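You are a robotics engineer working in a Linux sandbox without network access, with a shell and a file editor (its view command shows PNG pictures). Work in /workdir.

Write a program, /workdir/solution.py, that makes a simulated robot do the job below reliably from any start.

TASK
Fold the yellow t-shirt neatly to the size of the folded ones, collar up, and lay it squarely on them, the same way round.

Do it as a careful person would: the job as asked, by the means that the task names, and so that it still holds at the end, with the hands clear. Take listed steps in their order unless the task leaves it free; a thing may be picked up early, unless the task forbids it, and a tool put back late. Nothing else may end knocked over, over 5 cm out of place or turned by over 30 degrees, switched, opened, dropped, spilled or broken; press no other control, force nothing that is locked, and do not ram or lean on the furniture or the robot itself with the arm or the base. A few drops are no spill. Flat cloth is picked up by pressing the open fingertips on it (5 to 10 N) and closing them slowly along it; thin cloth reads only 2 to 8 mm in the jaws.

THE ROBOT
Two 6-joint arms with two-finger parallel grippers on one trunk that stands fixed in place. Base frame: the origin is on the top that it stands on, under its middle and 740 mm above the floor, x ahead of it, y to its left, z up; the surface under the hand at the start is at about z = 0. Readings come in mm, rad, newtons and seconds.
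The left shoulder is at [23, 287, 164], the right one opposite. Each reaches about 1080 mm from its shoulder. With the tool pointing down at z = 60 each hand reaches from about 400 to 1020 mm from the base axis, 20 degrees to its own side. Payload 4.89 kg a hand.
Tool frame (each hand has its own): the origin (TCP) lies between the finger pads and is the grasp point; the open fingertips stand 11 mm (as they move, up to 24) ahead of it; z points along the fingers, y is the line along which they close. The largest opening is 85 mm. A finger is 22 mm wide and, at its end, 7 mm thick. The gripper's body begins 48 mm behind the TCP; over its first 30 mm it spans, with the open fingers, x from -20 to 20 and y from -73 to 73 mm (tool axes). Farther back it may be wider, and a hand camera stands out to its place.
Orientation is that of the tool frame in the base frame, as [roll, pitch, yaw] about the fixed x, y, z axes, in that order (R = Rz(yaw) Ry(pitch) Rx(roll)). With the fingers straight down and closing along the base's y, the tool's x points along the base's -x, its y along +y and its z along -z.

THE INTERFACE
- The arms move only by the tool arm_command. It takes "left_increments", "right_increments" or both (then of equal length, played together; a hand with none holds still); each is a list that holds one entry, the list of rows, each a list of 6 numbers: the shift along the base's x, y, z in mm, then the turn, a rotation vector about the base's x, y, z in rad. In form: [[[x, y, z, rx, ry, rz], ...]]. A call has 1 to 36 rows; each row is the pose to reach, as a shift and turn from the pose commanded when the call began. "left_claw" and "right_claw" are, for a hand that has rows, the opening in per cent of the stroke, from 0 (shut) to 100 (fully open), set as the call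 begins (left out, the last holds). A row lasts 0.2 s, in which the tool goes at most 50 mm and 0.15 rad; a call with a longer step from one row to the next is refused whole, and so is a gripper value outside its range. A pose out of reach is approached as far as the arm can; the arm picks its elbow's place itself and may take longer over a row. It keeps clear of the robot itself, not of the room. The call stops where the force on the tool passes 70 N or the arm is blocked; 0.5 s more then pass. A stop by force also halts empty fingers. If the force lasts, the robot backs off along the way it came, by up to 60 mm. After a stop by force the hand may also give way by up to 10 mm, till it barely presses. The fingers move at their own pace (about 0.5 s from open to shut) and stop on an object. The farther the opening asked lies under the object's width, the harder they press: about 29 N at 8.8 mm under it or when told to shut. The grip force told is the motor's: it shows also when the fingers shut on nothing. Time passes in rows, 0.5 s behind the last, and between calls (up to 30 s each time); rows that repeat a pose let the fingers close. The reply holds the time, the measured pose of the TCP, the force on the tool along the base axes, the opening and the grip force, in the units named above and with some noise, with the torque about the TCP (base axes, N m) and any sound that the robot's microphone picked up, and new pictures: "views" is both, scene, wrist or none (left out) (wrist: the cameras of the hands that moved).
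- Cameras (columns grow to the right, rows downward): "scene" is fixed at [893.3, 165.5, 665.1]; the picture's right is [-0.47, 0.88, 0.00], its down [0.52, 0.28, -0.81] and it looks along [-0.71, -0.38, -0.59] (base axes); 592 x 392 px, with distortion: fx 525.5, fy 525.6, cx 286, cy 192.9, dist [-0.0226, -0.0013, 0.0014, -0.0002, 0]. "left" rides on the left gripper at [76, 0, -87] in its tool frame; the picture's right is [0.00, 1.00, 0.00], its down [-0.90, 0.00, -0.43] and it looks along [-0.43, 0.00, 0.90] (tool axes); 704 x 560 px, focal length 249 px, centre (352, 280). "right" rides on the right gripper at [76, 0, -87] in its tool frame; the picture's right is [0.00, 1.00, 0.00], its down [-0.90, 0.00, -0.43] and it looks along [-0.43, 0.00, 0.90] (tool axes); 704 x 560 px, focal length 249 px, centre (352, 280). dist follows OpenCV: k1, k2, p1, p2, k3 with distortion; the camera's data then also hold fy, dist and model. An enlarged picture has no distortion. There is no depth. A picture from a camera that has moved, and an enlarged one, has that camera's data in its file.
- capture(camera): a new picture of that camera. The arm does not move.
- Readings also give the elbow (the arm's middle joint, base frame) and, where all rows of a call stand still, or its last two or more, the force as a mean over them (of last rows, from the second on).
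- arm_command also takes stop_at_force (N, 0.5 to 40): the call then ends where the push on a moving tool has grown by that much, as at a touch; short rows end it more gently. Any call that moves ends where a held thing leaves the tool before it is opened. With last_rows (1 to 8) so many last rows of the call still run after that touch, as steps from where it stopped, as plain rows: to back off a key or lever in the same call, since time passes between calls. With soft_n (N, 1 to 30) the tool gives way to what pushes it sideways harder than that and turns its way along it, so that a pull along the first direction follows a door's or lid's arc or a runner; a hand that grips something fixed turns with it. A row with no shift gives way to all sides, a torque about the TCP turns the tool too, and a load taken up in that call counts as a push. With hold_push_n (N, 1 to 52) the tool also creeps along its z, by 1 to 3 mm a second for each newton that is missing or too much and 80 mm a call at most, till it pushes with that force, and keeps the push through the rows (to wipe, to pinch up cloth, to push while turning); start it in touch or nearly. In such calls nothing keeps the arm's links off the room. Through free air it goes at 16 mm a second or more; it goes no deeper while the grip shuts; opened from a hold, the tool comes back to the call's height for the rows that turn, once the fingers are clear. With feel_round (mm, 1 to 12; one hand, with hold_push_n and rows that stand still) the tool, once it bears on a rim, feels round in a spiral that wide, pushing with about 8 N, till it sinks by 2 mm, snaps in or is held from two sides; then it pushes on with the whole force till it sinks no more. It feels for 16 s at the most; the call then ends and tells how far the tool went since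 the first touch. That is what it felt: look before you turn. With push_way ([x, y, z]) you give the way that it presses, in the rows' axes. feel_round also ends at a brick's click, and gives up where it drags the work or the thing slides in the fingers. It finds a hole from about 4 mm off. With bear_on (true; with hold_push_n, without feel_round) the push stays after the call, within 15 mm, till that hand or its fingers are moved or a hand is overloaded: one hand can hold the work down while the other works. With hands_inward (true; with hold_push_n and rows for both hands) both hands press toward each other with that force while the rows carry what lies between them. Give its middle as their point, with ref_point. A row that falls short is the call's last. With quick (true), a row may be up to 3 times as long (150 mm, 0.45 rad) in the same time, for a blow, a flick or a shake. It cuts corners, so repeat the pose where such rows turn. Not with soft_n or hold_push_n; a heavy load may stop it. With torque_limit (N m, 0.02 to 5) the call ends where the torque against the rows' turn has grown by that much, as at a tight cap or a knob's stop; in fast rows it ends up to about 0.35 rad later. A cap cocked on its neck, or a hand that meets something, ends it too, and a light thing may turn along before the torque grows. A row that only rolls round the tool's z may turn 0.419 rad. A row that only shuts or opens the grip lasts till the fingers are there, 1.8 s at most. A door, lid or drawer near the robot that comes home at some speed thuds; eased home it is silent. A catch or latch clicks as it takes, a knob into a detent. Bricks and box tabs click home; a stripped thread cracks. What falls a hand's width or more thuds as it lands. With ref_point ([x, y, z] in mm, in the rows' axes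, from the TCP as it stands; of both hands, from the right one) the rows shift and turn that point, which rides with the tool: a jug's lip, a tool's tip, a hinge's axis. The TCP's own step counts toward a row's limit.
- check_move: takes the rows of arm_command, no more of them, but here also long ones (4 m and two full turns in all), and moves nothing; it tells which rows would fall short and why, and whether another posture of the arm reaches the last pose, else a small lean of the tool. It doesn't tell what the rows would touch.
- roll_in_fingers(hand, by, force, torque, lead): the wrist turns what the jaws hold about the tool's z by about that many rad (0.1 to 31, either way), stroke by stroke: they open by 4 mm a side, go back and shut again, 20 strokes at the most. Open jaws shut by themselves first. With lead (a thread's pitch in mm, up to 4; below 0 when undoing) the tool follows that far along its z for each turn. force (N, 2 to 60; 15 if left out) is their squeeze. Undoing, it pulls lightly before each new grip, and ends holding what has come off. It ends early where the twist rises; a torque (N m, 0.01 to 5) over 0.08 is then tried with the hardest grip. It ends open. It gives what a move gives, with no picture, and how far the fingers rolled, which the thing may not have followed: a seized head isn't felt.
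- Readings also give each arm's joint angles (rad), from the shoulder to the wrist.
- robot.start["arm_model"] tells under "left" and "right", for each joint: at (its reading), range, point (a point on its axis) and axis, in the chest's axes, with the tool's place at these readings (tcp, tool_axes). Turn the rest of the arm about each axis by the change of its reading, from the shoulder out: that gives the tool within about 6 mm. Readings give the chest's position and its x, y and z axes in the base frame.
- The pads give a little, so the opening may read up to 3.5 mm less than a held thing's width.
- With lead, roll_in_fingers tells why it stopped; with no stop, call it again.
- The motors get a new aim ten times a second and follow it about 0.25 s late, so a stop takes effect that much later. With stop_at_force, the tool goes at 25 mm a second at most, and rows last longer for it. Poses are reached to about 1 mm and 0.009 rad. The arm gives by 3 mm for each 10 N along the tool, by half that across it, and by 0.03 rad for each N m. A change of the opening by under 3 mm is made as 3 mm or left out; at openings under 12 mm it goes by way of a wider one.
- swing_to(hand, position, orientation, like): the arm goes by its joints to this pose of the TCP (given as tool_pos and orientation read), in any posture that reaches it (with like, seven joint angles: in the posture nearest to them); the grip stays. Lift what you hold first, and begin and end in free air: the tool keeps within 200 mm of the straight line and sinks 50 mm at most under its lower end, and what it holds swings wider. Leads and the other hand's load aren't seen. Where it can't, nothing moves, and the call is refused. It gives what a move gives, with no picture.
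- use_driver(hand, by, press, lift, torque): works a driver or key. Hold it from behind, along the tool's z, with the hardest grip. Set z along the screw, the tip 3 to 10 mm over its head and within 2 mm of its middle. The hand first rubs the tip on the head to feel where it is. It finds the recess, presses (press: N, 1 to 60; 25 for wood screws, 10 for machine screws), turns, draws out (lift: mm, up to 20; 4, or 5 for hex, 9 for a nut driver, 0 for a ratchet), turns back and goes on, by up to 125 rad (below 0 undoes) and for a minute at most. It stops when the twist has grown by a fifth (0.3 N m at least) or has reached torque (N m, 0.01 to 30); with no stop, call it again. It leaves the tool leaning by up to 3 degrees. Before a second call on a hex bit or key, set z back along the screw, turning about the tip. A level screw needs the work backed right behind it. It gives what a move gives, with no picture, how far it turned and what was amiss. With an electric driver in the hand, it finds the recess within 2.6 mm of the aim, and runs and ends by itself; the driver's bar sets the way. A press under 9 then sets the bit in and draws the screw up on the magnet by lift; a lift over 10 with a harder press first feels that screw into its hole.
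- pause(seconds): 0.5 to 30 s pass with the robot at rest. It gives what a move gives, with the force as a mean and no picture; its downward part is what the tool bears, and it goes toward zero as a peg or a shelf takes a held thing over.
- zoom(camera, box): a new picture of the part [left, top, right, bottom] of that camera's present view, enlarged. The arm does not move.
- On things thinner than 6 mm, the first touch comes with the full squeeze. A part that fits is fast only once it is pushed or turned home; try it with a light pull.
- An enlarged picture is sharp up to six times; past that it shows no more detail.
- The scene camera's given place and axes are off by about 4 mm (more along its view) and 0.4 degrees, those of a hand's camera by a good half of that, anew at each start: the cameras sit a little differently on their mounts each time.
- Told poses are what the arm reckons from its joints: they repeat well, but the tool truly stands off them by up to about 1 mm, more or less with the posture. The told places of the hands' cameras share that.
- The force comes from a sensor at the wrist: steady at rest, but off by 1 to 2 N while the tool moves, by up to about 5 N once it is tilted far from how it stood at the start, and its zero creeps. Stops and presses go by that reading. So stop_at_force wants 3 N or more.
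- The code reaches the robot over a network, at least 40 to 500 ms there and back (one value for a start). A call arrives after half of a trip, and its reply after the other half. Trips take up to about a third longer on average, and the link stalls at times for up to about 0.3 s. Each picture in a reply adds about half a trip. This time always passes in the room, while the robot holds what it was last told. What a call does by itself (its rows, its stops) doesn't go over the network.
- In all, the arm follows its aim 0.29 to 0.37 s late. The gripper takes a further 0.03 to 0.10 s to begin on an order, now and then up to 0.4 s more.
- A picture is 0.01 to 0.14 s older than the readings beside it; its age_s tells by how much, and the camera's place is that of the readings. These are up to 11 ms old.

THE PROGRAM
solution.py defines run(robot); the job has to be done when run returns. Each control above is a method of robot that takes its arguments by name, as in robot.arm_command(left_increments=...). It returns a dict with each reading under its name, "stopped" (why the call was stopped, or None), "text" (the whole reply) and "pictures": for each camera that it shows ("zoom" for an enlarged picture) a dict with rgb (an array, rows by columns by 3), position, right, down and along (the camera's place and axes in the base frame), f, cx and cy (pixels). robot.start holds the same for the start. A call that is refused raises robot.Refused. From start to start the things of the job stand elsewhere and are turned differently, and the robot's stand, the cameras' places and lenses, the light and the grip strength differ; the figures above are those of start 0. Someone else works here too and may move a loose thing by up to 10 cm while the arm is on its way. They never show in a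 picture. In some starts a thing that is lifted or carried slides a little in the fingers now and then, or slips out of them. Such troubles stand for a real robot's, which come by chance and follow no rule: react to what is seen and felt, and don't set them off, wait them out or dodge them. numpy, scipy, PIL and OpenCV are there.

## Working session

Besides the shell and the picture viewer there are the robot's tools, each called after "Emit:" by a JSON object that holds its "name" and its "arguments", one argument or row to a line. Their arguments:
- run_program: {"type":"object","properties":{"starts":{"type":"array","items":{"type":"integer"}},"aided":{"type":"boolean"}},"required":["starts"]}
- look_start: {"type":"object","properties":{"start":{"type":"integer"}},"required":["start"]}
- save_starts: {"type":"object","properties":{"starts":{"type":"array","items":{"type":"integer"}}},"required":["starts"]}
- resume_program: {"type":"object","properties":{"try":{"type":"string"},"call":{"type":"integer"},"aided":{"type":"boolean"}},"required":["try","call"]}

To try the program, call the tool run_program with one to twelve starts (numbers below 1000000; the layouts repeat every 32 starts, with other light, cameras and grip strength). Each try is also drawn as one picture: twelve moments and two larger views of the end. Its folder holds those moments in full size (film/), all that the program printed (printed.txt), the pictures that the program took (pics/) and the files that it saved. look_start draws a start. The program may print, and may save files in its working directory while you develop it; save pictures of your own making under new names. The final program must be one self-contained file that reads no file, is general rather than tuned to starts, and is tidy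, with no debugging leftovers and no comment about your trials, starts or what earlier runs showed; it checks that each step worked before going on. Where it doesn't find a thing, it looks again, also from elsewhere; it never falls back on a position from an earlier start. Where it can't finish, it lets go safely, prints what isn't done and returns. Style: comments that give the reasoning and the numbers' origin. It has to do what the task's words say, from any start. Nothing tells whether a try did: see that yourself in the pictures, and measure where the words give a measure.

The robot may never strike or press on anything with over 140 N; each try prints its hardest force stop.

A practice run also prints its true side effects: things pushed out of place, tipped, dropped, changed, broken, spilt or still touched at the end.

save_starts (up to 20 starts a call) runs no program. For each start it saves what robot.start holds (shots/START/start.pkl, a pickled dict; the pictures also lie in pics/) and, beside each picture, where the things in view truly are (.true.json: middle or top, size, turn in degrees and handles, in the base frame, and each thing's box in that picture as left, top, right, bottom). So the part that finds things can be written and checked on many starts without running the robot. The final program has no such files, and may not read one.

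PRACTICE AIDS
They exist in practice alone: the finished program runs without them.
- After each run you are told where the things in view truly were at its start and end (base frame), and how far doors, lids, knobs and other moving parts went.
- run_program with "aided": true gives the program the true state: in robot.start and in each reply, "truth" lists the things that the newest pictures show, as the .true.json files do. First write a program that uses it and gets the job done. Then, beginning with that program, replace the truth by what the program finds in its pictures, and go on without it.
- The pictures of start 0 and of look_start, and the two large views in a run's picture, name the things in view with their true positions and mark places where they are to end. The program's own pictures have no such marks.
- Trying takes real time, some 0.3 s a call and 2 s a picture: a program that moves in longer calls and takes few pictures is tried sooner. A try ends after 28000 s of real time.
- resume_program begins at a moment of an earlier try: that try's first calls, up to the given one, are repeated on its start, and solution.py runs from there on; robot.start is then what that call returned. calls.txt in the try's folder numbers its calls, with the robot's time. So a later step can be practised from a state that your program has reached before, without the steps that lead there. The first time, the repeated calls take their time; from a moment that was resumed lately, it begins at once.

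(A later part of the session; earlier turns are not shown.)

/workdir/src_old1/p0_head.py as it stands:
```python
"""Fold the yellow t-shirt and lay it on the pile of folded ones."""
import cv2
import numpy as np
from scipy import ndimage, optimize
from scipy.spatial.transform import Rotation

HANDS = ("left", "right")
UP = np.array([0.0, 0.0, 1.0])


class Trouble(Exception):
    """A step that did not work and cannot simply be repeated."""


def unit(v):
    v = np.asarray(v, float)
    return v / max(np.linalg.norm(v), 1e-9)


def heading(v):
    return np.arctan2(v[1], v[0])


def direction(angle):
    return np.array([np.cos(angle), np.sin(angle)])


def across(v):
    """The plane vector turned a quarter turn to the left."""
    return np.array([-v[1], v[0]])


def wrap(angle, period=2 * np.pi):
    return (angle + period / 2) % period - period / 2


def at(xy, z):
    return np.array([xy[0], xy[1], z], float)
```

View /workdir/tmp/a.png

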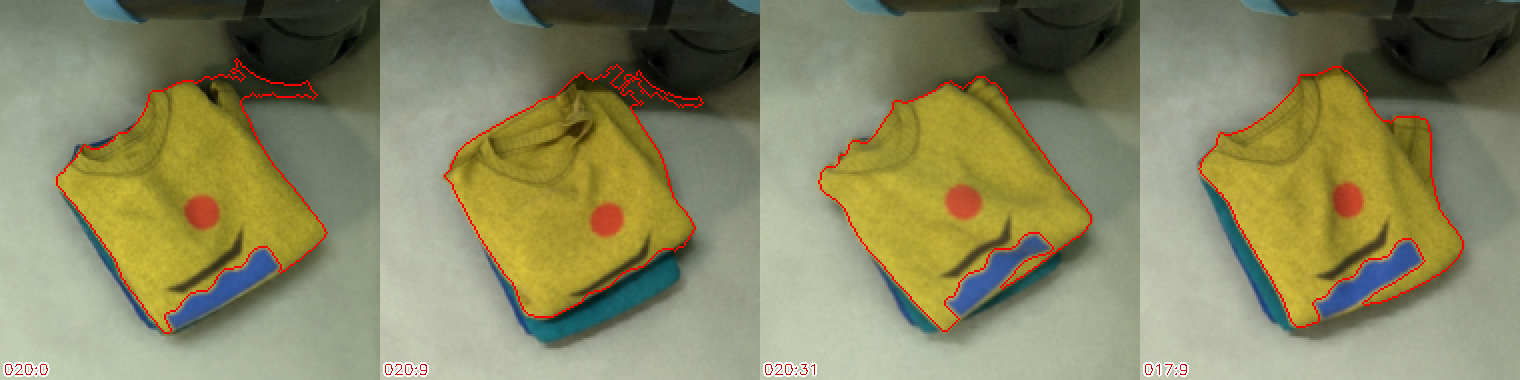

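```bash
cd /workdir; wc -l src/*.py dev/*.py; cat src/p0_head.py src/p1_arm.py
```

```text
    46 src/p0_head.py
   416 src/p1_arm.py
   241 src/p2_see.py
   128 src/p3_room.py
   468 src/p4_job.py
     9 dev/build.py
     5 dev/dbg.py
    50 dev/dev2.py
    25 dev/devlib.py
    13 dev/e2.py
    27 dev/e3.py
    38 dev/e4.py
   118 dev/e5.py
    17 dev/e6.py
    21 dev/e7.py
    35 dev/e8.py
    92 dev/fake.py
    29 dev/fake0.py
    21 dev/fake5.py
    43 dev/feas.py
    24 dev/feas2.py
    60 dev/feas3.py
     7 dev/guard.py
    26 dev/hang.py
    39 dev/kin.py
    19 dev/landed.py
    26 dev/layouts.py
    55 dev/lib0.py
     7 dev/m1.py
    11 dev/m2.py
    20 dev/mont.py
     8 dev/ov2.py
    16 dev/overview.py
    14 dev/scenes.py
    18 dev/t_collar.py
    11 dev/t_fit.py
    13 dev/t_flat.py
    10 dev/t_heap.py
    20 dev/t_heap2.py
    14 dev/t_pile.py
    24 dev/t_probe.py
    13 dev/t_probe2.py
    16 dev/t_rim.py
     7 dev/t_room.py
    30 dev/t_stereo.py
    16 dev/t_stereo2.py
     7 dev/tune.py
    32 dev/util.py
    34 dev/why.py
  2439 total
"""Fold the yellow t-shirt and lay it on the pile of folded ones."""
import itertools

import cv2
import numpy as np
from scipy import ndimage
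from scipy.spatial.transform import Rotation, Slerp

HANDS = ("left", "right")
UP = np.array([0.0, 0.0, 1.0])


class Trouble(Exception):
    """A step did not work; the shirt has to be put down and looked at afresh."""


def other_than(hand):
    return HANDS[1 - HANDS.index(hand)]


def unit(v):
    v = np.asarray(v, float)
    return v / max(np.linalg.norm(v), 1e-9)


def heading(v):
    return np.arctan2(v[1], v[0])


def direction(angle):
    return np.array([np.cos(angle), np.sin(angle)])


def across(v):
    """The plane vector turned a quarter turn to the left."""
    return np.array([-v[1], v[0]])


def wrap(angle, period=2 * np.pi):
    return (angle + period / 2) % period - period / 2


def at(xy, z):
    return np.array([xy[0], xy[1], z], float)


# ---------------------------------------------------------------- the arms

# Shut fingertips stand 24 mm ahead of the TCP. Every place in this program is that of the
# fingertips, so that the tool can lean without moving the cloth that it holds.
TIP = 24.0
FINGERS_DOWN = np.diag([-1.0, 1.0, -1.0])
# Link lengths and sideways offsets in mm, read off arm_model.
UPPER_ARM, FOREARM, WRIST_LINK, TOOL_LINK = 425.0, 392.0, 100.0, 242.0
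SHOULDER_OFFSET, ELBOW_OFFSET, WRIST_OFFSET = 138.0, 7.0, 134.0
# The robot's own mast as balls (x, y, z, radius): foot, bracket, and the pole that leans back.
MAST = np.array([[0, 0, 20, 55], [58, 0, 105, 35], [0, 0, 105, 42], [-60, 0, 105, 42]]
                + [[-0.215 * (z - 110), 0, z, 34] for z in range(150, 800, 45)], float)
CLEARANCE = 12.0  # kept between a link and anything else, on top of the rounded-up radii
LEAST_GAP = 5.0  # what will do in a tight spot
OWN_MARGIN = 32.0  # the robot itself stops a hand so far short of its own shoulder
LEANS = np.array([[0.0, 0.0]] + [np.radians(size) * direction(turn)
                                 for size in (8, 16, 24, 32, 40, 50, 62)
                                 for turn in np.arange(12) * np.pi / 6])


def tool_axes(yaw, leans):
    """Tool frames for fingers down, turned by yaw and then leant by level rotation vectors."""
    leans = np.atleast_2d(leans)
    lean = Rotation.from_rotvec(np.c_[leans, np.zeros(len(leans))])
    return (lean * Rotation.from_rotvec(yaw * UP)).as_matrix() @ FINGERS_DOWN


class Arm:
    """The links of one arm as a chain of balls, for any number of tool poses at once."""

    # Link, the places of its balls along it, and their radius (housings rounded up).
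    LINKS = (("base", (0, 0.5), 70), ("shoulder", (0, 0.5, 1), 63),
             ("upper", (0.15, 0.3, 0.45, 0.6, 0.75, 0.9), 52), ("elbow", (0, 0.5, 1), 62),
             ("fore", (0.15, 0.3, 0.45, 0.6, 0.75, 0.9), 46), ("wrist1", (0, 0.5, 1), 46),
             ("wrist2", (0, 0.5), 46), ("tool", (0, 0.33, 0.67, 1), 44),
             ("camera", (1,), 28), ("jaws", (0, 1), 30), ("fingers", (0, 1), 20))
    NAMES = np.array([name for name, places, _ in LINKS for _ in places])
    RADII = np.array([radius for _, places, radius in LINKS for _ in places], float)
    ROOT = np.isin(NAMES, ("base", "shoulder", "upper"))
    HAND = np.isin(NAMES, ("tool", "camera", "jaws", "fingers"))
    # The robot keeps the other arm farther from the large links than from the small ones.
    GUARDED = RADII + np.select([HAND, NAMES == "wrist2", np.isin(NAMES, ("fore", "wrist1"))], [0, 3, 15], 28)

    def __init__(self, hand, start):
        self.mirror = 1.0 if hand == "right" else -1.0
        self.base = np.array(start["arm_model"][hand]["point"][0]) + start["chest position"]

    def balls(self, tip, axes, yaw=None):
        """Ball centres for each pose, and how far (mm) the pose is inside the arm's range.
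        The yaw, where it is given, tells which way round the last joint got there."""
        z = axes[:, :, 2]
        tcp = tip - TIP * z
        wrist3 = tcp - TOOL_LINK * z
        out = wrist3 - self.base
        radius = np.hypot(out[:, 0], out[:, 1])
        swing = np.arctan2(out[:, 1], out[:, 0]) - self.mirror * np.arcsin(
            WRIST_OFFSET / np.maximum(radius, WRIST_OFFSET))
        ahead = np.stack([np.cos(swing), np.sin(swing), 0 * swing], 1)
        inward = self.mirror * np.cross(UP, ahead)
        link = self.mirror * np.cross(z, inward)
        link /= np.maximum(np.linalg.norm(link, axis=1, keepdims=True), 1e-6)
        wrist2 = wrist3 - WRIST_LINK * link
        wrist1 = wrist2 - (WRIST_OFFSET - ELBOW_OFFSET) * inward
        far, high = ((wrist1 - self.base) * ahead).sum(1), wrist1[:, 2] - self.base[2]
        span = np.maximum(np.hypot(far, high), 1.0)
        rise = np.arctan2(high, far) + np.arccos(np.clip(
            (UPPER_ARM ** 2 + span ** 2 - FOREARM ** 2) / (2 * UPPER_ARM * span), -1, 1))
        elbow = self.base + UPPER_ARM * (np.cos(rise)[:, None] * ahead + np.sin(rise)[:, None] * UP)
        base = np.broadcast_to(self.base, tcp.shape)
        jaw, finger = 42 * axes[:, :, 1], 14 * axes[:, :, 1]
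        ends = {"base": (base - 130 * UP, base), "shoulder": (base, base + 150 * inward),
                "upper": (base + SHOULDER_OFFSET * inward, elbow + SHOULDER_OFFSET * inward),
                "elbow": (elbow + 150 * inward, elbow), "fore": (elbow, wrist1),
                "wrist1": (wrist1 - 15 * inward, wrist2), "wrist2": (wrist2 - 15 * link, wrist3),
                "tool": (wrist3 - 15 * z, tcp - 100 * z),
                "camera": (tcp, tcp + 76 * axes[:, :, 0] - 92 * z),
                "jaws": (tcp - 55 * z - jaw, tcp - 55 * z + jaw),
                "fingers": (tcp - finger, tcp + finger)}
        centres = np.stack([ends[name][0] + place * (ends[name][1] - ends[name][0])
                            for name, places, _ in self.LINKS for place in places], 1)
        # The last joint turns 175 degrees either way from where the camera faces the wrist.
        twist = np.arctan2((axes[:, :, 1] * link).sum(1), -(axes[:, :, 0] * link).sum(1))
        if yaw is not None:
            twist = swing - yaw + wrap(twist - swing + yaw)
        room = np.min([UPPER_ARM + FOREARM - span, span - 130, radius - WRIST_OFFSET - 25,
                       300 * (np.radians(170) - np.abs(twist))], 0)
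        return centres, room

    def clearance(self, tip, axes, yaw, walls, others):
        """Least gap (mm) of each pose to the walls, the table, the mast, itself and the other arm."""
        centres, room = self.balls(tip, axes, yaw)
        moving = centres[:, self.NAMES != "base"]
        radii = self.RADII[self.NAMES != "base", None]
        gaps = [room, (moving[:, :, :2] - radii - walls[0]).min((1, 2)),
                (walls[1] - radii - moving[:, :, :2]).min((1, 2))]
        raised = ~np.isin(self.NAMES, ("base", "fingers"))
        gaps.append((centres[:, raised, 2] - self.RADII[raised]).min(1))
        gaps.append(ball_gap(centres, self.RADII, MAST[None, :, :3], MAST[:, 3]))
        if others is not None:
            gaps.append(ball_gap(centres, self.GUARDED, others, self.GUARDED))
        for outer, inner, keep in ((self.HAND | (self.NAMES == "wrist2"), self.ROOT, OWN_MARGIN),
                                   (self.HAND, self.NAMES == "fore", 0)):
            gaps.append(ball_gap(centres[:, outer], self.RADII[outer],
                                 centres[:, inner], self.RADII[inner]) - keep)
        return np.min(gaps, 0)


def ball_gap(a, radii_a, b, radii_b):
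    """Least gap between two sets of balls, for each pose."""
    squares = (a * a).sum(2)[:, :, None] + (b * b).sum(2)[:, None] - 2 * a @ b.transpose(0, 2, 1)
    return (np.sqrt(np.maximum(squares, 0)) - radii_a[:, None] - radii_b).min((1, 2))


class Pose:
    """Where the fingertips are to be. Unless a lean is given, the planner picks the one nearest to
    the wish that clears the room; "level" keeps both fingertips at one height, as a pinch needs."""

    def __init__(self, tip, yaw, lean=None, wish=(0.0, 0.0)):
        self.tip, self.yaw, self.lean = np.asarray(tip, float), float(yaw), lean
        self.wish = np.asarray(wish, float)

    def leans(self):
        if self.lean is None:
            return np.r_[[self.wish], LEANS]
        if isinstance(self.lean, str):
            return self.wish + np.radians(np.arange(-40, 41, 4))[:, None] * across(direction(self.yaw))
        return np.atleast_2d(self.lean)

    def leaning(self, lean):
        """The pose with its lean settled. The corner of a leaning fingertip stands lower."""
        lift = 9 * np.sin(np.linalg.norm(lean)) if isinstance(self.lean, str) else 0
        return Pose(self.tip + lift * UP, self.yaw, lean, self.wish)

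    def axes(self):
        return tool_axes(self.yaw, self.lean)[0]


def parked(hand):
    """Ahead of the hand's own shoulder, high enough to be out of the other hand's way."""
    return Pose((450, 340 if hand == "left" else -340, 330), 0)


def between(a, b, k, together):
    """The poses a share k of the way from a to b. Hands that carry something together swing
    round each other as they turn."""
    tips = {hand: a[hand].tip + k * (b[hand].tip - a[hand].tip) for hand in a}
    if together:
        turn = (b["left"].yaw - a["left"].yaw) * UP
        first, last = (ends["left"].tip - ends["right"].tip for ends in (a, b))
        half = (Rotation.from_rotvec(k * turn).apply((1 - k) * first)
                + Rotation.from_rotvec((k - 1) * turn).apply(k * last)) / 2
        middle = (tips["left"] + tips["right"]) / 2
        tips = {"left": middle + half, "right": middle - half}
    return {hand: Pose(tips[hand], a[hand].yaw + k * (b[hand].yaw - a[hand].yaw),
                       wish=a[hand].wish + k * (b[hand].wish - a[hand].wish)) for hand in a}


def resampled(way, counts):
    """Tips, tool frames and yaws along a way, with each leg cut into so many even steps."""
    marks = np.concatenate([[0]] + [i + np.arange(1, n + 1) / n for i, n in enumerate(counts)])
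    values = np.array([np.r_[pose.tip, pose.yaw] for pose in way])
    values = np.stack([np.interp(marks, range(len(way)), column) for column in values.T], 1)
    turns = Slerp(range(len(way)), Rotation.from_matrix([pose.axes() for pose in way]))
    return values[:, :3], turns(marks).as_matrix(), values[:, 3]


def crossed(ways):
    """Whether the left hand ever gets more than 25 degrees round to the right of the right one."""
    return len(ways) == 2 and any(unit(a.tip - b.tip)[1] < -0.42
                                  for a, b in zip(ways["left"], ways["right"]))


class Plan:
    """Ways with their leans chosen and points put between, and the least gap (mm) along them."""

    def __init__(self, ways, given, gap):
        self.ways, self.given, self.gap = ways, given, gap
        strain = max(np.linalg.norm(p.lean - p.wish) for way in ways.values() for p in way[1:])
        self.cost = strain + 0.1 * max(CLEARANCE + 4 - gap, 0)

    def part(self, first, last=None):
        """The stretch that leads to the given points number `first` to `last`, counted from 0."""
        begin, end = self.given[first], self.given[-1 if last is None else last + 1]
        return {hand: way[begin + 1:end + 1] for hand, way in self.ways.items()}


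class Planner:
    """Chooses the tool's lean along a way so that no link meets a wall or the other arm."""

    def __init__(self, start, walls):
        self.arms = {hand: Arm(hand, start) for hand in HANDS}
        self.walls, self.known = walls, {}

    def balls(self, hand, pose):
        return self.arms[hand].balls(pose.tip[None], pose.axes()[None])[0]

    def gaps(self, hand, pose, others=None):
        leans = pose.leans()
        tips = np.tile(pose.tip, (len(leans), 1))
        return self.arms[hand].clearance(tips, tool_axes(pose.yaw, leans), pose.yaw, self.walls, others)

    def _lean_along(self, hand, poses, others):
        """Dynamic programming over the way: little lean, changing slowly, always clear."""
        total, last, back, gaps = None, None, [], []
        for pose, balls in zip(poses, others):
            leans = pose.leans()
            gaps.append(self.gaps(hand, pose, balls))
            cost = np.linalg.norm(leans - pose.wish, axis=1)
            cost += 0.3 * np.maximum(CLEARANCE + 6 - gaps[-1], 0)
            if total is None:
                total = cost
            else:
                step = total + 8 * (((leans - pose.wish)[:, None] - last) ** 2).sum(2)
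                back.append(step.argmin(1))
                total = cost + step.min(1)
            last = leans - pose.wish
        picks = [int(total.argmin())]
        for table in reversed(back):
            picks.insert(0, int(table[picks[0]]))
        chosen = [p.leaning(p.leans()[i]) for p, i in zip(poses, picks)]
        return chosen, [g[i] for g, i in zip(gaps, picks)]

    def _postures(self, hand, pose):
        """The easiest postures for a pose rounded to 16 mm and 15 degrees: costs and balls."""
        cell, turn = np.round(pose.tip / 16), round(pose.yaw / (np.pi / 12)) % 12
        key = (hand, *cell, turn, pose.lean is None)
            leans = Pose(pose.tip, turn * np.pi / 12, pose.lean).leans()
            axes = np.concatenate([tool_axes(t * np.pi / 12, leans) for t in (turn, turn + 12)])
            tips = np.tile(16 * cell, (len(axes), 1))
            gaps = self.arms[hand].clearance(tips, axes, None, self.walls, None)
            costs = np.tile(np.linalg.norm(leans, axis=1), 2) + 0.05 * np.maximum(20 - gaps, 0)
            best = np.argsort(costs)[:24]
            self.known[key] = costs[best], self.arms[hand].balls(tips[best], axes[best])[0]

    def awkwardness(self, options, limit):
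        """A quick guess at the cost of the best of these two-handed ways, about the lean in rad
        that it needs, for sifting many places. Anything past the limit counts as the limit."""
        for ways in options:
            worst = 0.0
            for left, right in zip(ways["left"][::-1], ways["right"][::-1]):
                costs, balls = self._postures("right", right)
                least = limit
                for cost, own in zip(*self._postures("left", left)):
                    if max(cost, costs[0], worst) >= least:
                        break
                    gaps = ball_gap(balls, Arm.GUARDED, own[None], Arm.GUARDED)
                    least = min(least, (np.maximum(cost, costs) + 0.05 * np.maximum(20 - gaps, 0)).min())
                worst = max(worst, least)
                if worst >= limit:
                    break
            limit = worst
        return limit

    def plan(self, ways, together=()):
        """ways: for each hand a list of poses, all of one length, or one pose for a hand at rest.
        together: the numbers of the points to which both hands carry something."""
        moving = [hand for hand in ways if len(ways[hand]) > 1]
        dense, given = {hand: [ways[hand][0]] for hand in moving}, [0]
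        for i in range(len(ways[moving[0]]) - 1):
            a, b = ({hand: ways[hand][i + step] for hand in moving} for step in (0, 1))
            # Steps short enough not to jump an obstacle, or the gap in the last joint's range.
            count = int(np.ceil(max(max(np.linalg.norm(b[h].tip - a[h].tip) / 95,
                                        abs(b[h].yaw - a[h].yaw) / 0.36, 1) for h in moving)))
            for poses in [between(a, b, k / count, i in together) for k in range(1, count)] + [b]:
                for hand in moving:
                    dense[hand].append(poses[hand])
            given.append(given[-1] + count)
        resting = {hand: self.balls(hand, ways[hand][0]) for hand in ways if hand not in moving}
        plan = self._settle(dense, given, resting, moving)
        if len(moving) > 1 and plan.gap < CLEARANCE:
            plan = min(plan, self._settle(dense, given, resting, moving[::-1]), key=lambda p: p.cost)
        return plan

    def _settle(self, dense, given, resting, order):
        """With two hands on the move, each gives way to the other in turn."""
        balls = {hand: [resting.get(hand)] * (given[-1] + 1) for hand in HANDS}
        chosen, gaps = dict.fromkeys(dense), {}
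        for turn, hand in enumerate(order * len(order)):
            chosen[hand], gaps[hand] = self._lean_along(hand, dense[hand], balls[other_than(hand)])
            balls[hand] = [self.balls(hand, pose) for pose in chosen[hand]]
            if turn == 1 and min(min(g) for g in gaps.values()) >= CLEARANCE + 6:
                break
        # The verdict takes in the poses halfway between, where a quick change of lean may cut a corner.
        tracks = {hand: resampled(way, [2] * given[-1]) for hand, way in chosen.items()}
        balls = {**resting, **{hand: self.arms[hand].balls(*track)[0] for hand, track in tracks.items()}}
        gaps = np.min([self.arms[hand].clearance(*track, self.walls, balls[other_than(hand)])
                       for hand, track in tracks.items()], 0)
        # A way may begin in a tight spot, as long as it gets no tighter and soon leaves it.
        gaps[1:5] += max(CLEARANCE - gaps[0], 0)
        return Plan(chosen, given, gaps[1:].min())


class Hands:
    """Moves the arms along planned ways and keeps the newest readings."""

    def __init__(self, robot, walls):
        self.robot, self.reply = robot, robot.start
        self.planner = Planner(robot.start, walls)

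    def pose(self, hand):
        axes = Rotation.from_euler("xyz", self.reply[hand + "_orientation"]).as_matrix()
        z = axes[:, 2]
        pivot = np.cross(-UP, z)
        lean = unit(pivot) * np.arctan2(np.linalg.norm(pivot), -z[2])
        y = Rotation.from_rotvec(-lean).apply(axes[:, 1])
        # The first and the last joint tell how many whole turns belong to the yaw.
        joints = self.reply[hand + "_joint angles"]
        rough = self.planner.arms[hand].mirror * (joints[0] - joints[-1])
        yaw = rough + wrap(heading(y) - np.pi / 2 - rough)
        return Pose(self.reply[hand + "_tool_pos"] + TIP * z, yaw, lean[:2], lean[:2])

    def holds(self, hand):
        """Shut on nothing the jaws read 0.0 mm, on cloth 0.8 to 9 mm."""
        return 0.3 < self.reply[hand + "_opening"] < 16

    def plan(self, ways, together=()):
        return self.planner.plan({h: [self.pose(h)] + list(ways.get(h, [])) for h in HANDS}, together)

    def best_plan(self, options, together=()):
        """The easiest of these ways, with each gripper either way round; None if none is clear."""
        tries = []
        for ways in options:
            turned = {hand: self._either_way(hand, way) for hand, way in ways.items()}
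            for picks in itertools.product(*turned.values()):
                tries.append((sum(guess for guess, _ in picks), dict(zip(ways, (w for _, w in picks)))))
        best = None
        for _, ways in sorted(tries, key=lambda entry: entry[0])[:6]:
            plan = self.plan(ways, together)
            if plan.gap >= LEAST_GAP and (best is None or plan.cost < best.cost):
                best = plan
            if best and best.cost < 0.45:
                break
        return best

    def _either_way(self, hand, way):
        """The way with the gripper turned by each half turn that its last joint allows."""
        middle, found = (-0.5 if hand == "left" else 0.5), []
        for turn in np.pi * np.arange(-3, 4):
            twist = max(abs(p.yaw + turn - middle) for p in way)
            if twist < 3.3:
                poses = [Pose(p.tip, p.yaw + turn, p.lean, p.wish) for p in way]
                gap = min(self.planner.gaps(hand, p).max() for p in poses)
                if gap >= LEAST_GAP:
                    found.append((twist + 0.1 * max(20 - gap, 0), poses))
        return found

    def command(self, rows, opening=None, **options):
        for hand in rows:
            options[hand + "_increments"] = [np.asarray(rows[hand]).tolist()]
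            if opening is not None:
                options[hand + "_claw"] = min(opening / 0.85, 100.0)
        self.reply = self.robot.arm_command(**options)
        return self.reply["stopped"]

    def move(self, ways, step=48.0, opening=None, **options):
        """Follow the ways at `step` mm a row. Returns why the robot stopped short, or None."""
        plan = self.plan(ways)
        if plan.gap < 0:
            plan = self.plan({hand: [Pose(p.tip, p.yaw, None, p.wish) for p in way]
                              for hand, way in ways.items()})
        if plan.gap < 0:
            raise Trouble("the arms have no room for a move")
        counts = 1
        for way in plan.ways.values():
            shifts = np.linalg.norm(np.diff([pose.tip for pose in way], axis=0), axis=1)
            frames = Rotation.from_matrix([pose.axes() for pose in way])
            turns = (frames[1:] * frames[:-1].inv()).magnitude()
            counts = np.max(np.broadcast_arrays(counts, shifts / step, turns / 0.14,
                                                (shifts + TIP * turns) / 49), 0)
        tracks = {hand: resampled(way, np.ceil(counts).astype(int)) for hand, way in plan.ways.items()}
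        for first in range(0, int(np.ceil(counts).sum()), 36):
            rows, ends = {}, {}
            for hand, track in tracks.items():
                tips, axes, _ = (values[first:first + 37] for values in track)
                tcps = tips - TIP * axes[:, :, 2]
                rows[hand] = np.c_[tcps[1:] - tcps[0], Rotation.from_matrix(axes[1:] @ axes[0].T).as_rotvec()]
                ends[hand] = tips[-1]
            stopped = self.command(rows, opening, **options)
            if stopped or any(np.linalg.norm(self.pose(hand).tip - tip) > 20 for hand, tip in ends.items()):
                return stopped or "an arm fell short"
        return None

    def travel(self, goals):
        """Take both empty hands up from the table and to poses: at once if there is room, or else
        one after the other by way of their own sides."""
        now = {hand: self.pose(hand) for hand in HANDS}
        if all(np.linalg.norm(now[hand].tip - goals[hand].tip) < 5 for hand in HANDS):
            return
        routes = []
        for rise in (110, 50):
            ups = {hand: Pose(at(p.tip, max(p.tip[2], min(p.tip[2] + rise, 200))), p.yaw)
                   for hand, p in now.items()}
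            outs = {hand: Pose((max(p.tip[0], 340), *p.tip[1:]), p.yaw) for hand, p in ups.items()}
            routes.append({hand: [ups[hand], goals[hand]] for hand in HANDS})
            routes.append({hand: [ups[hand], outs[hand], goals[hand]] for hand in HANDS})
            for first, second in (HANDS, HANDS[::-1]):
                leave = {hand: [outs[hand], Pose(parked(hand).tip, now[hand].yaw)] for hand in HANDS}
                routes.append({first: [ups[first], *leave[first], *[parked(first)] * 2, goals[first]],
                               second: [ups[second]] * 3 + leave[second] + [goals[second]]})
        best = None
        for ways in routes:
            plan = self.plan(ways)
            if best is None or (plan.gap < LEAST_GAP, plan.cost) < (best.gap < LEAST_GAP, best.cost):
                best = plan
            if best.gap >= CLEARANCE and best.cost < 1:
                break
        stopped = self.move(best.part(0), opening=40)
        if stopped:
            raise Trouble(f"a move went wrong: {stopped}")

    def stay(self, hands, rows=1, opening=None, **options):
        return self.command({hand: np.zeros((rows, 6)) for hand in hands}, opening, **options)
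```

```bash
cd /workdir; cat src/p2_see.py src/p3_room.py
```

```text
# ---------------------------------------------------------------- seeing

CELL = 2.0  # mm for each pixel of a top view
CORNER = np.array([-120.0, -900.0])  # the top view covers all of the table that a hand can reach
GRID = CORNER + CELL * np.stack(np.meshgrid(np.arange(460), np.arange(900), indexing="ij"), -1)


def project(picture, points):
    """Pixels of points in the base frame; NaN for those that the camera cannot show."""
    rays = np.asarray(points, float) - picture["position"]
    depth = rays @ picture["along"]
    depth = np.where(depth > 1, depth, np.nan)
    x, y = rays @ picture["right"] / depth, rays @ picture["down"] / depth
    if picture.get("dist") is not None:
        k1, k2, p1, p2, k3 = picture["dist"]
        r2 = np.where(x * x + y * y < 1.5, x * x + y * y, np.nan)
        gain = 1 + r2 * (k1 + r2 * (k2 + r2 * k3))
        x, y = (x * gain + 2 * p1 * x * y + p2 * (r2 + 2 * x * x),
                y * gain + 2 * p2 * x * y + p1 * (r2 + 2 * y * y))
    return np.stack([picture["cx"] + picture["f"] * x,
                     picture["cy"] + picture.get("fy", picture["f"]) * y], -1)


def top_view(picture, height, rows=None, box=...):
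    """The picture's first rows as seen straight from above, true to scale at this height, and
    where that view is valid."""
    pixels = project(picture, np.insert(GRID[box], 2, height, axis=-1))
    pixels = np.nan_to_num(pixels, nan=-9.0).astype(np.float32)
    rgb = cv2.GaussianBlur(np.asarray(picture["rgb"], np.float32)[:rows], (0, 0), 0.7)
    seen = (pixels >= 0).all(-1) & (pixels <= np.array(rgb.shape[1::-1]) - 1).all(-1)
    return cv2.remap(rgb, pixels[..., 0], pixels[..., 1], cv2.INTER_LINEAR), seen


def sample(image, points):
    cells = (np.asarray(points, float) - CORNER) / CELL
    flat = ndimage.map_coordinates(image, cells.reshape(-1, 2).T, order=1, mode="nearest")
    return flat.reshape(cells.shape[:-1])


def largest(mask):
    labels, count = ndimage.label(ndimage.binary_opening(mask))
    if not count:
        return np.zeros_like(mask)
    return ndimage.binary_fill_holes(labels == np.bincount(labels[labels > 0]).argmax())


def yellow(rgb):
    """The shirt has under half as much blue as green; table tops have 0.65 and more, and
    brown wood is told apart by its red."""
    red, green, blue = np.moveaxis(rgb, -1, 0)
    return (blue < 0.55 * (green + 3)) & (green > 15) & (red < 1.45 * green) & (red > 0.8 * green)


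def teal(rgb):
    """The folded shirt on top has hardly any red; the robot's blue caps have 0.6 of their green."""
    red, green, blue = np.moveaxis(rgb, -1, 0)
    return (red < 0.45 * green) & (green > 0.65 * blue) & (green > 10)


def printed(rgb):
    """The red and the blue of the print, which is on the shirt's front only."""
    red, green, blue = np.moveaxis(rgb, -1, 0)
    return (red > 1.8 * green + 5) | (blue > 1.3 * red + 5)


def relief(pictures, mask):
    """The cloth's height at each cell of a mask: that at which two pictures of it, taken from
    different places, show the same grain."""
    box = ndimage.find_objects(mask.astype(int))[0]
    weight = ndimage.binary_erosion(mask)[box].astype(np.float32)

    def blur(image, size):
        return (cv2.GaussianBlur(image * weight, (0, 0), size)
                / np.maximum(cv2.GaussianBlur(weight, (0, 0), size), 1e-3))

    levels, likeness = np.arange(0, 80, 4.0), []
    for level in levels:
        lights = [np.log(top_view(picture, level, box=box)[0].sum(-1) + 5) for picture in pictures]
        a, b = (light - blur(light, 2.5) for light in lights)
        likeness.append(blur(a * b, 4) / np.sqrt(blur(a * a, 4) * blur(b * b, 4) + 1e-12))
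    return levels[np.argmax(likeness, 0)][mask[box]]


def find_rim(views, axis, sign, beyond):
    """Where the table ends along an axis, or None: the nearest straight line farther out than
    `beyond` along which the pale top turns dark."""
    dark = looked = 0
    for rgb, seen in views:
        light = rgb.sum(-1)
        pale = seen & (rgb.min(-1) > 0.55 * rgb.max(-1))
        inner = ndimage.binary_erosion(pale, iterations=2)
        valid = ndimage.binary_erosion(seen, iterations=3)
        valid &= np.roll(inner, 5 * sign, axis) & np.roll(inner, 9 * sign, axis)
        valid &= ~ndimage.binary_dilation(seen & (rgb.min(-1) < 0.3 * rgb.max(-1)), iterations=2)
        darkest = ndimage.minimum_filter1d(light, 3, axis)
        dark += (valid & (darkest < 0.72 * np.roll(light, 5 * sign, axis))).sum(1 - axis)
        looked += valid.sum(1 - axis)
    places = CORNER[axis] + CELL * np.arange(len(dark))
    found = places[(dark > 0.7 * looked) & (dark * CELL > 80) & (sign * places > beyond)]
    return sign * (sign * found).min() if len(found) else None


class Frame:
    """A place and direction on the table: v runs along `down`, u across it."""

    def __init__(self, origin, angle):
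        self.origin, self.angle = np.asarray(origin, float), float(angle)
        self.down = direction(angle)
        self.side = across(self.down)

    def place(self, uv):
        return self.origin + np.asarray(uv, float) @ np.array([self.side, self.down])

    def local(self, xy):
        return (np.asarray(xy, float) - self.origin) @ np.array([self.side, self.down]).T


class Shape:
    """A silhouette on the table."""

    def __init__(self, mask, rgb):
        self.mask = mask
        self.print_area = (printed(rgb) & (ndimage.distance_transform_edt(mask) > 3)).sum() * CELL ** 2
        self.area = mask.sum() * CELL ** 2
        self.points = GRID[mask]
        self.centre = self.points.mean(0)
        contours, _ = cv2.findContours(mask.astype(np.uint8), cv2.RETR_EXTERNAL, cv2.CHAIN_APPROX_NONE)
        self.outline = CORNER + CELL * max(contours, key=len)[:, 0, ::-1]
        inside, outside = ndimage.distance_transform_edt(mask), ndimage.distance_transform_edt(~mask)
        self.depth = ndimage.gaussian_filter(CELL * np.where(mask, inside - 0.5, 0.5 - outside), 0.8)

    def outward(self, points):
        """The outline's outward normal at or near these points."""
        slope = np.stack([sample(self.depth, points - step) - sample(self.depth, points + step)
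                          for step in 4 * np.eye(2)], -1)
        return slope / np.maximum(np.linalg.norm(slope, axis=-1, keepdims=True), 1e-6)

    def tips(self):
        """The points of the outline that stand farther from the middle than their neighbours."""
        reach = ndimage.gaussian_filter1d(np.linalg.norm(self.outline - self.centre, axis=1), 2, mode="wrap")
        return self.outline[reach == ndimage.maximum_filter1d(reach, 25, mode="wrap")]

    def nearest(self, point):
        """The outline's nearest point, and its inward normal averaged over a finger's width."""
        spot = self.outline[np.linalg.norm(self.outline - point, axis=1).argmin()]
        around = self.outline[np.linalg.norm(self.outline - spot, axis=1) < 15]
        return spot, -unit(self.outward(around).mean(0))

    def ends(self, frame, u=None, v=None):
        """Where the shape begins and ends on the line at this u, or at this v, in a frame."""
        local = frame.local(self.outline)
        axis, place = (0, u) if v is None else (1, v)
        hits = local[np.abs(local[:, axis] - place) < 2.5, 1 - axis]
        if not len(hits):
            raise Trouble("the shirt does not lie where it should")
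        return np.array([hits.min(), hits.max()])


# Half the outline of the shirt lying flat, in mm: u across, v down from the neck points. It runs
# from the back of the neck over the shoulder, round the sleeve and down the side to the hem.
HALF_PATTERN = np.array([[0, 15], [20, 13], [38, 7], [51, 0], [62, 9], [142, 48], [246, 124],
                         [186, 203], [152, 187], [153, 405], [0, 405]], float)
PATTERN = np.r_[HALF_PATTERN, HALF_PATTERN[-2::-1] * (-1, 1)]


def spaced(line, step):
    """Points at even steps along a line, and the normals to its right."""
    run = np.r_[0, np.cumsum(np.linalg.norm(np.diff(line, axis=0), axis=1))]
    marks = np.arange(step / 2, run[-1], step)
    points, ahead, behind = (np.stack([np.interp(marks + d, run, c) for c in line.T], 1)
                             for d in (0, 3, -3))
    along = ahead - behind
    return points, -across(along.T).T / np.linalg.norm(along, axis=1, keepdims=True)


EDGE_STEP = 7.0
EDGE, EDGE_NORMALS = spaced(PATTERN, EDGE_STEP)
# Any fold makes a straight edge too, so the straight sides and the hem count for less.
EDGE_WEIGHTS = np.where(EDGE[:, 1] > 230, 0.5, 1.0)


class Fit:
    """The pattern laid over a silhouette, and the parts of its edge that the outline follows."""

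    def __init__(self, shape, frame):
        self.shape = shape
        for tolerance in (8.0, 5.0, 4.0, 4.0):
            self.frame = frame
            points = frame.place(EDGE)
            depth, outward = sample(shape.depth, points), shape.outward(points)
            facing = (outward * (frame.place(EDGE_NORMALS) - frame.origin)).sum(1)
            self.match = np.exp(-(depth / tolerance) ** 2) * (facing > 0.85)
            # One Gauss-Newton step for shift and turn; the small diagonal holds what nothing fixes.
            centre = frame.place((0, 150))
            jacobian = np.c_[outward, (across((points - centre).T).T * outward).sum(1) / 200]
            weighted = jacobian.T * self.match
            step = np.linalg.solve(weighted @ jacobian + 0.5 * np.eye(3), weighted @ depth)
            angle = frame.angle + step[2] / 200
            frame = Frame(centre + step[:2] - 150 * direction(angle), angle)
        pattern = PATTERN.astype(np.float32)
        spots = self.frame.local(shape.points[::25])
        self.outside = shape.area * np.mean(
            [cv2.pointPolygonTest(pattern, tuple(spot), True) < -10 for spot in spots])
        self.score = EDGE_STEP * (self.match * EDGE_WEIGHTS).sum() - self.outside / 150

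    def follows(self, uv, within):
        """The share of the pattern's edge near a point that is found in the outline."""
        return self.match[np.linalg.norm(EDGE - uv, axis=1) < within].mean()


def fit_shirt(shape):
    """The best place for the pattern. Each pair of edge points that face the same way votes."""
    rim = shape.outline[::3]
    rim_normals, peaks = shape.outward(rim), []
    for angle in np.radians(np.arange(0, 360, 3)):
        frame = Frame((0, 0), angle)
        i, k = np.nonzero(frame.place(EDGE_NORMALS) @ rim_normals.T > 0.96)
        cells = ((rim[k] - frame.place(EDGE[i] - (0, 150)) - shape.centre) / 5 + 50).astype(int)
        near = ((cells >= 0) & (cells < 100)).all(1)
        votes = np.bincount(cells[near] @ (100, 1), EDGE_WEIGHTS[i][near], 10000).reshape(100, 100)
        votes = cv2.GaussianBlur(votes, (0, 0), 0.8)
        cell = np.array(np.unravel_index(votes.argmax(), votes.shape))
        peaks.append((votes.max(), shape.centre + 5 * (cell - 49.5) - 150 * frame.down, angle))
    peaks.sort(key=lambda peak: -peak[0])
    return max((Fit(shape, Frame(*peak[1:])) for peak in peaks[:30]), key=lambda fit: fit.score)


def on_neck(shape, frame):
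    """The frame moved so that the neckline, with its two points, lies where the pattern has it."""
    local = frame.local(shape.outline)
    us, best = np.arange(-68, 69, 2.0), (np.inf, 0, 0)
    tops = np.array([local[np.abs(local[:, 0] - u) < 1.5, 1].min(initial=999)
                     for u in np.arange(-108, 109, 2.0)])
    for first in range(41):
        offsets = tops[first:first + len(us)] - np.interp(np.abs(us), *HALF_PATTERN[:6].T)
        slant = np.polyval(np.polyfit(us, offsets, 1), us)
        best = min(best, ((offsets - slant).std(), 2 * first - 40, offsets.mean()))
    misfit, u, v = best
    return Frame(frame.place((u, v)), frame.angle), misfit


# ---------------------------------------------------------------- the room

PILE_TOP = 42.0  # two folded shirts of 21 mm
CLEAR_ROWS = 312  # below this row a hand camera sees its own fingers
LOOK_BOX = [162, 10, 542, CLEAR_ROWS]  # from LOOK_HEIGHT it shows 650 by 700 mm of the table
LOOK_HEIGHT, LOOK_LEAN, CAMERA_BEHIND = 500.0, (0.0, 0.1), 64.0
POSTS = np.array([[0, 0, 65], [60, 420, 85], [60, -420, 85]])  # the mast's and the arms' feet


class Pile:
    """The top folded shirt. Its frame begins at the collar end and runs to the folded edge."""

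    def __init__(self, shape):
        self.centre, size, angle = cv2.minAreaRect(shape.outline.astype(np.float32))
        self.centre = np.array(self.centre)
        # The colour test loses about 3 mm all round, where the edge curves into shadow.
        self.width, self.length = min(size) + 6, max(size) + 6
        angle = np.radians(angle) + np.pi / 2 * (size[1] > size[0])
        # Of the collar end only the two neck points reach the rectangle.
        v = (shape.points - self.centre) @ direction(angle)
        angle += np.pi * ((v > max(size) / 2 - 14).sum() < (v < 14 - max(size) / 2).sum())
        self.frame = Frame(self.centre - self.length / 2 * direction(angle), angle)

    def distance(self, points):
        local = np.abs(self.frame.local(points) - (0, self.length / 2))
        return (local - (self.width / 2, self.length / 2)).max(-1)


class Room:
    """The table's bounds (least and greatest x, y), the walls, and the pile."""

    def __init__(self, start):
        # Until a rim is seen, only the room that the robot itself takes up counts as free.
        self.table = np.array([[-220.0, -520.0], [650.0, 520.0]])
        self.walls = self.table.copy()
        self.pile = None
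        self.measure([start["pictures"][hand] for hand in HANDS])

    def measure(self, pictures, open_ends=False):
        """Find the rims. With open_ends the pictures cover both ends, so no rim means none near."""
        views = [top_view(picture, 0, CLEAR_ROWS) for picture in pictures]
        front = find_rim(views, 0, 1, 300)
        if front:
            self.table[1, 0] = front
            # The hands start as far out as 650 mm, so a nearer rim can have no wall behind it.
            self.walls[1, 0] = front if front > 650 else 2000
        views = [(rgb, seen & (GRID[..., 0] < self.table[1, 0] - 6)) for rgb, seen in views]
        for end, sign in enumerate((-1, 1)):
            side = find_rim(views, 1, sign, 480)
            if side or open_ends:
                self.table[end, 1] = self.walls[end, 1] = side or 900 * sign

    @staticmethod
    def from_posts(points):
        return (np.linalg.norm(points[:, None] - POSTS[:, :2], axis=2) - POSTS[:, 2]).min(1)

    def free(self, points):
        """How far (mm) each point is inside the free part of the table."""
        return np.min([(points - self.table[0]).min(1), (self.table[1] - points).min(1),
                       self.from_posts(points), self.pile.distance(points) - 20], 0)

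    def places(self, outline, angles, overlap=0.0):
        """Frames in which an outline lies on free table, well out from the robot."""
        rim, _ = spaced(np.r_[outline, outline[:1]], 20)
        for angle in angles:
            turned = Frame((0, 0), angle).place(np.r_[rim, outline])
            x = min(self.table[1, 0] - 6 - turned[:, 0].max(), 400 - turned[:, 0].mean())
            for y in np.arange(-300, 301, 25) - turned[:, 1].mean():
                if self.free(turned + (x, y)).min() >= -overlap:
                    yield Frame((x, y), angle)


class Eyes:
    """Takes pictures from straight above, with the other hand out of the way."""

    def __init__(self, hands, room):
        self.hands, self.room = hands, room

    def over(self, xy):
        """The pose with the camera above a place, or as near to that as the room allows."""
        tip = np.clip((xy[0] + CAMERA_BEHIND, xy[1]), self.room.walls[0] + 110, self.room.walls[1] - 110)
        return Pose((max(tip[0], 260), tip[1], LOOK_HEIGHT), 0, wish=LOOK_LEAN)

    def search(self, colour):
        """Roughly where the largest patch of a colour is, looking from several places."""
        for x, spread in ((370, 230), (300, 380), (420, 130)):
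            self.hands.travel({"left": self.over((x, spread)), "right": self.over((x, -spread))})
            pictures = [self.hands.robot.capture(camera=hand)["pictures"][hand] for hand in HANDS]
            self.room.measure(pictures, open_ends=True)
            self.hands.planner.known.clear()
            views = [top_view(picture, 25, CLEAR_ROWS) for picture in pictures]
            mask = max((largest(colour(rgb) & seen & self._on_table()) for rgb, seen in views), key=np.sum)
            if mask.sum() * CELL ** 2 > 8000:
                return GRID[mask].mean(0)
        raise Trouble("a shirt is nowhere to be seen")

    def _on_table(self):
        return ((GRID > self.room.table[0]) & (GRID < self.room.table[1] + 30)).all(-1)

    def _picture(self, hand, xy):
        other = other_than(hand)
        self.hands.travel({hand: self.over(xy), other: parked(other)})
        return self.hands.robot.zoom(camera=hand, box=LOOK_BOX)["pictures"]["zoom"]

    def heights(self, shape):
        """The heights of a shape's points. One camera takes both views, so its errors cancel."""
        hand = "left" if shape.centre[1] > 0 else "right"
        return relief([self._picture(hand, shape.centre + (0, y)) for y in (-80, 80)], shape.mask)

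    def look(self, centre, colour, height):
        """The whole silhouette of the thing of this colour, expected near centre."""
        for _ in range(4):
            if centre is None:
                centre = self.search(colour)
            rgb, seen = top_view(self._picture("left" if centre[1] > 0 else "right", centre), height)
            mask = largest(colour(rgb) & seen & self._on_table())
            if mask.sum() * CELL ** 2 < 8000:
                centre = None
                continue
            shape = Shape(mask, rgb)
            cut_off = (ndimage.binary_dilation(mask, iterations=2) & ~seen).any()
            # Seen aslant, a raised edge would seem to lie farther out than it does.
            if not cut_off and np.linalg.norm(shape.centre - centre) < 110:
                return shape
            centre = (shape.outline.min(0) + shape.outline.max(0)) / 2
        raise Trouble("a shirt cannot be seen whole")
```

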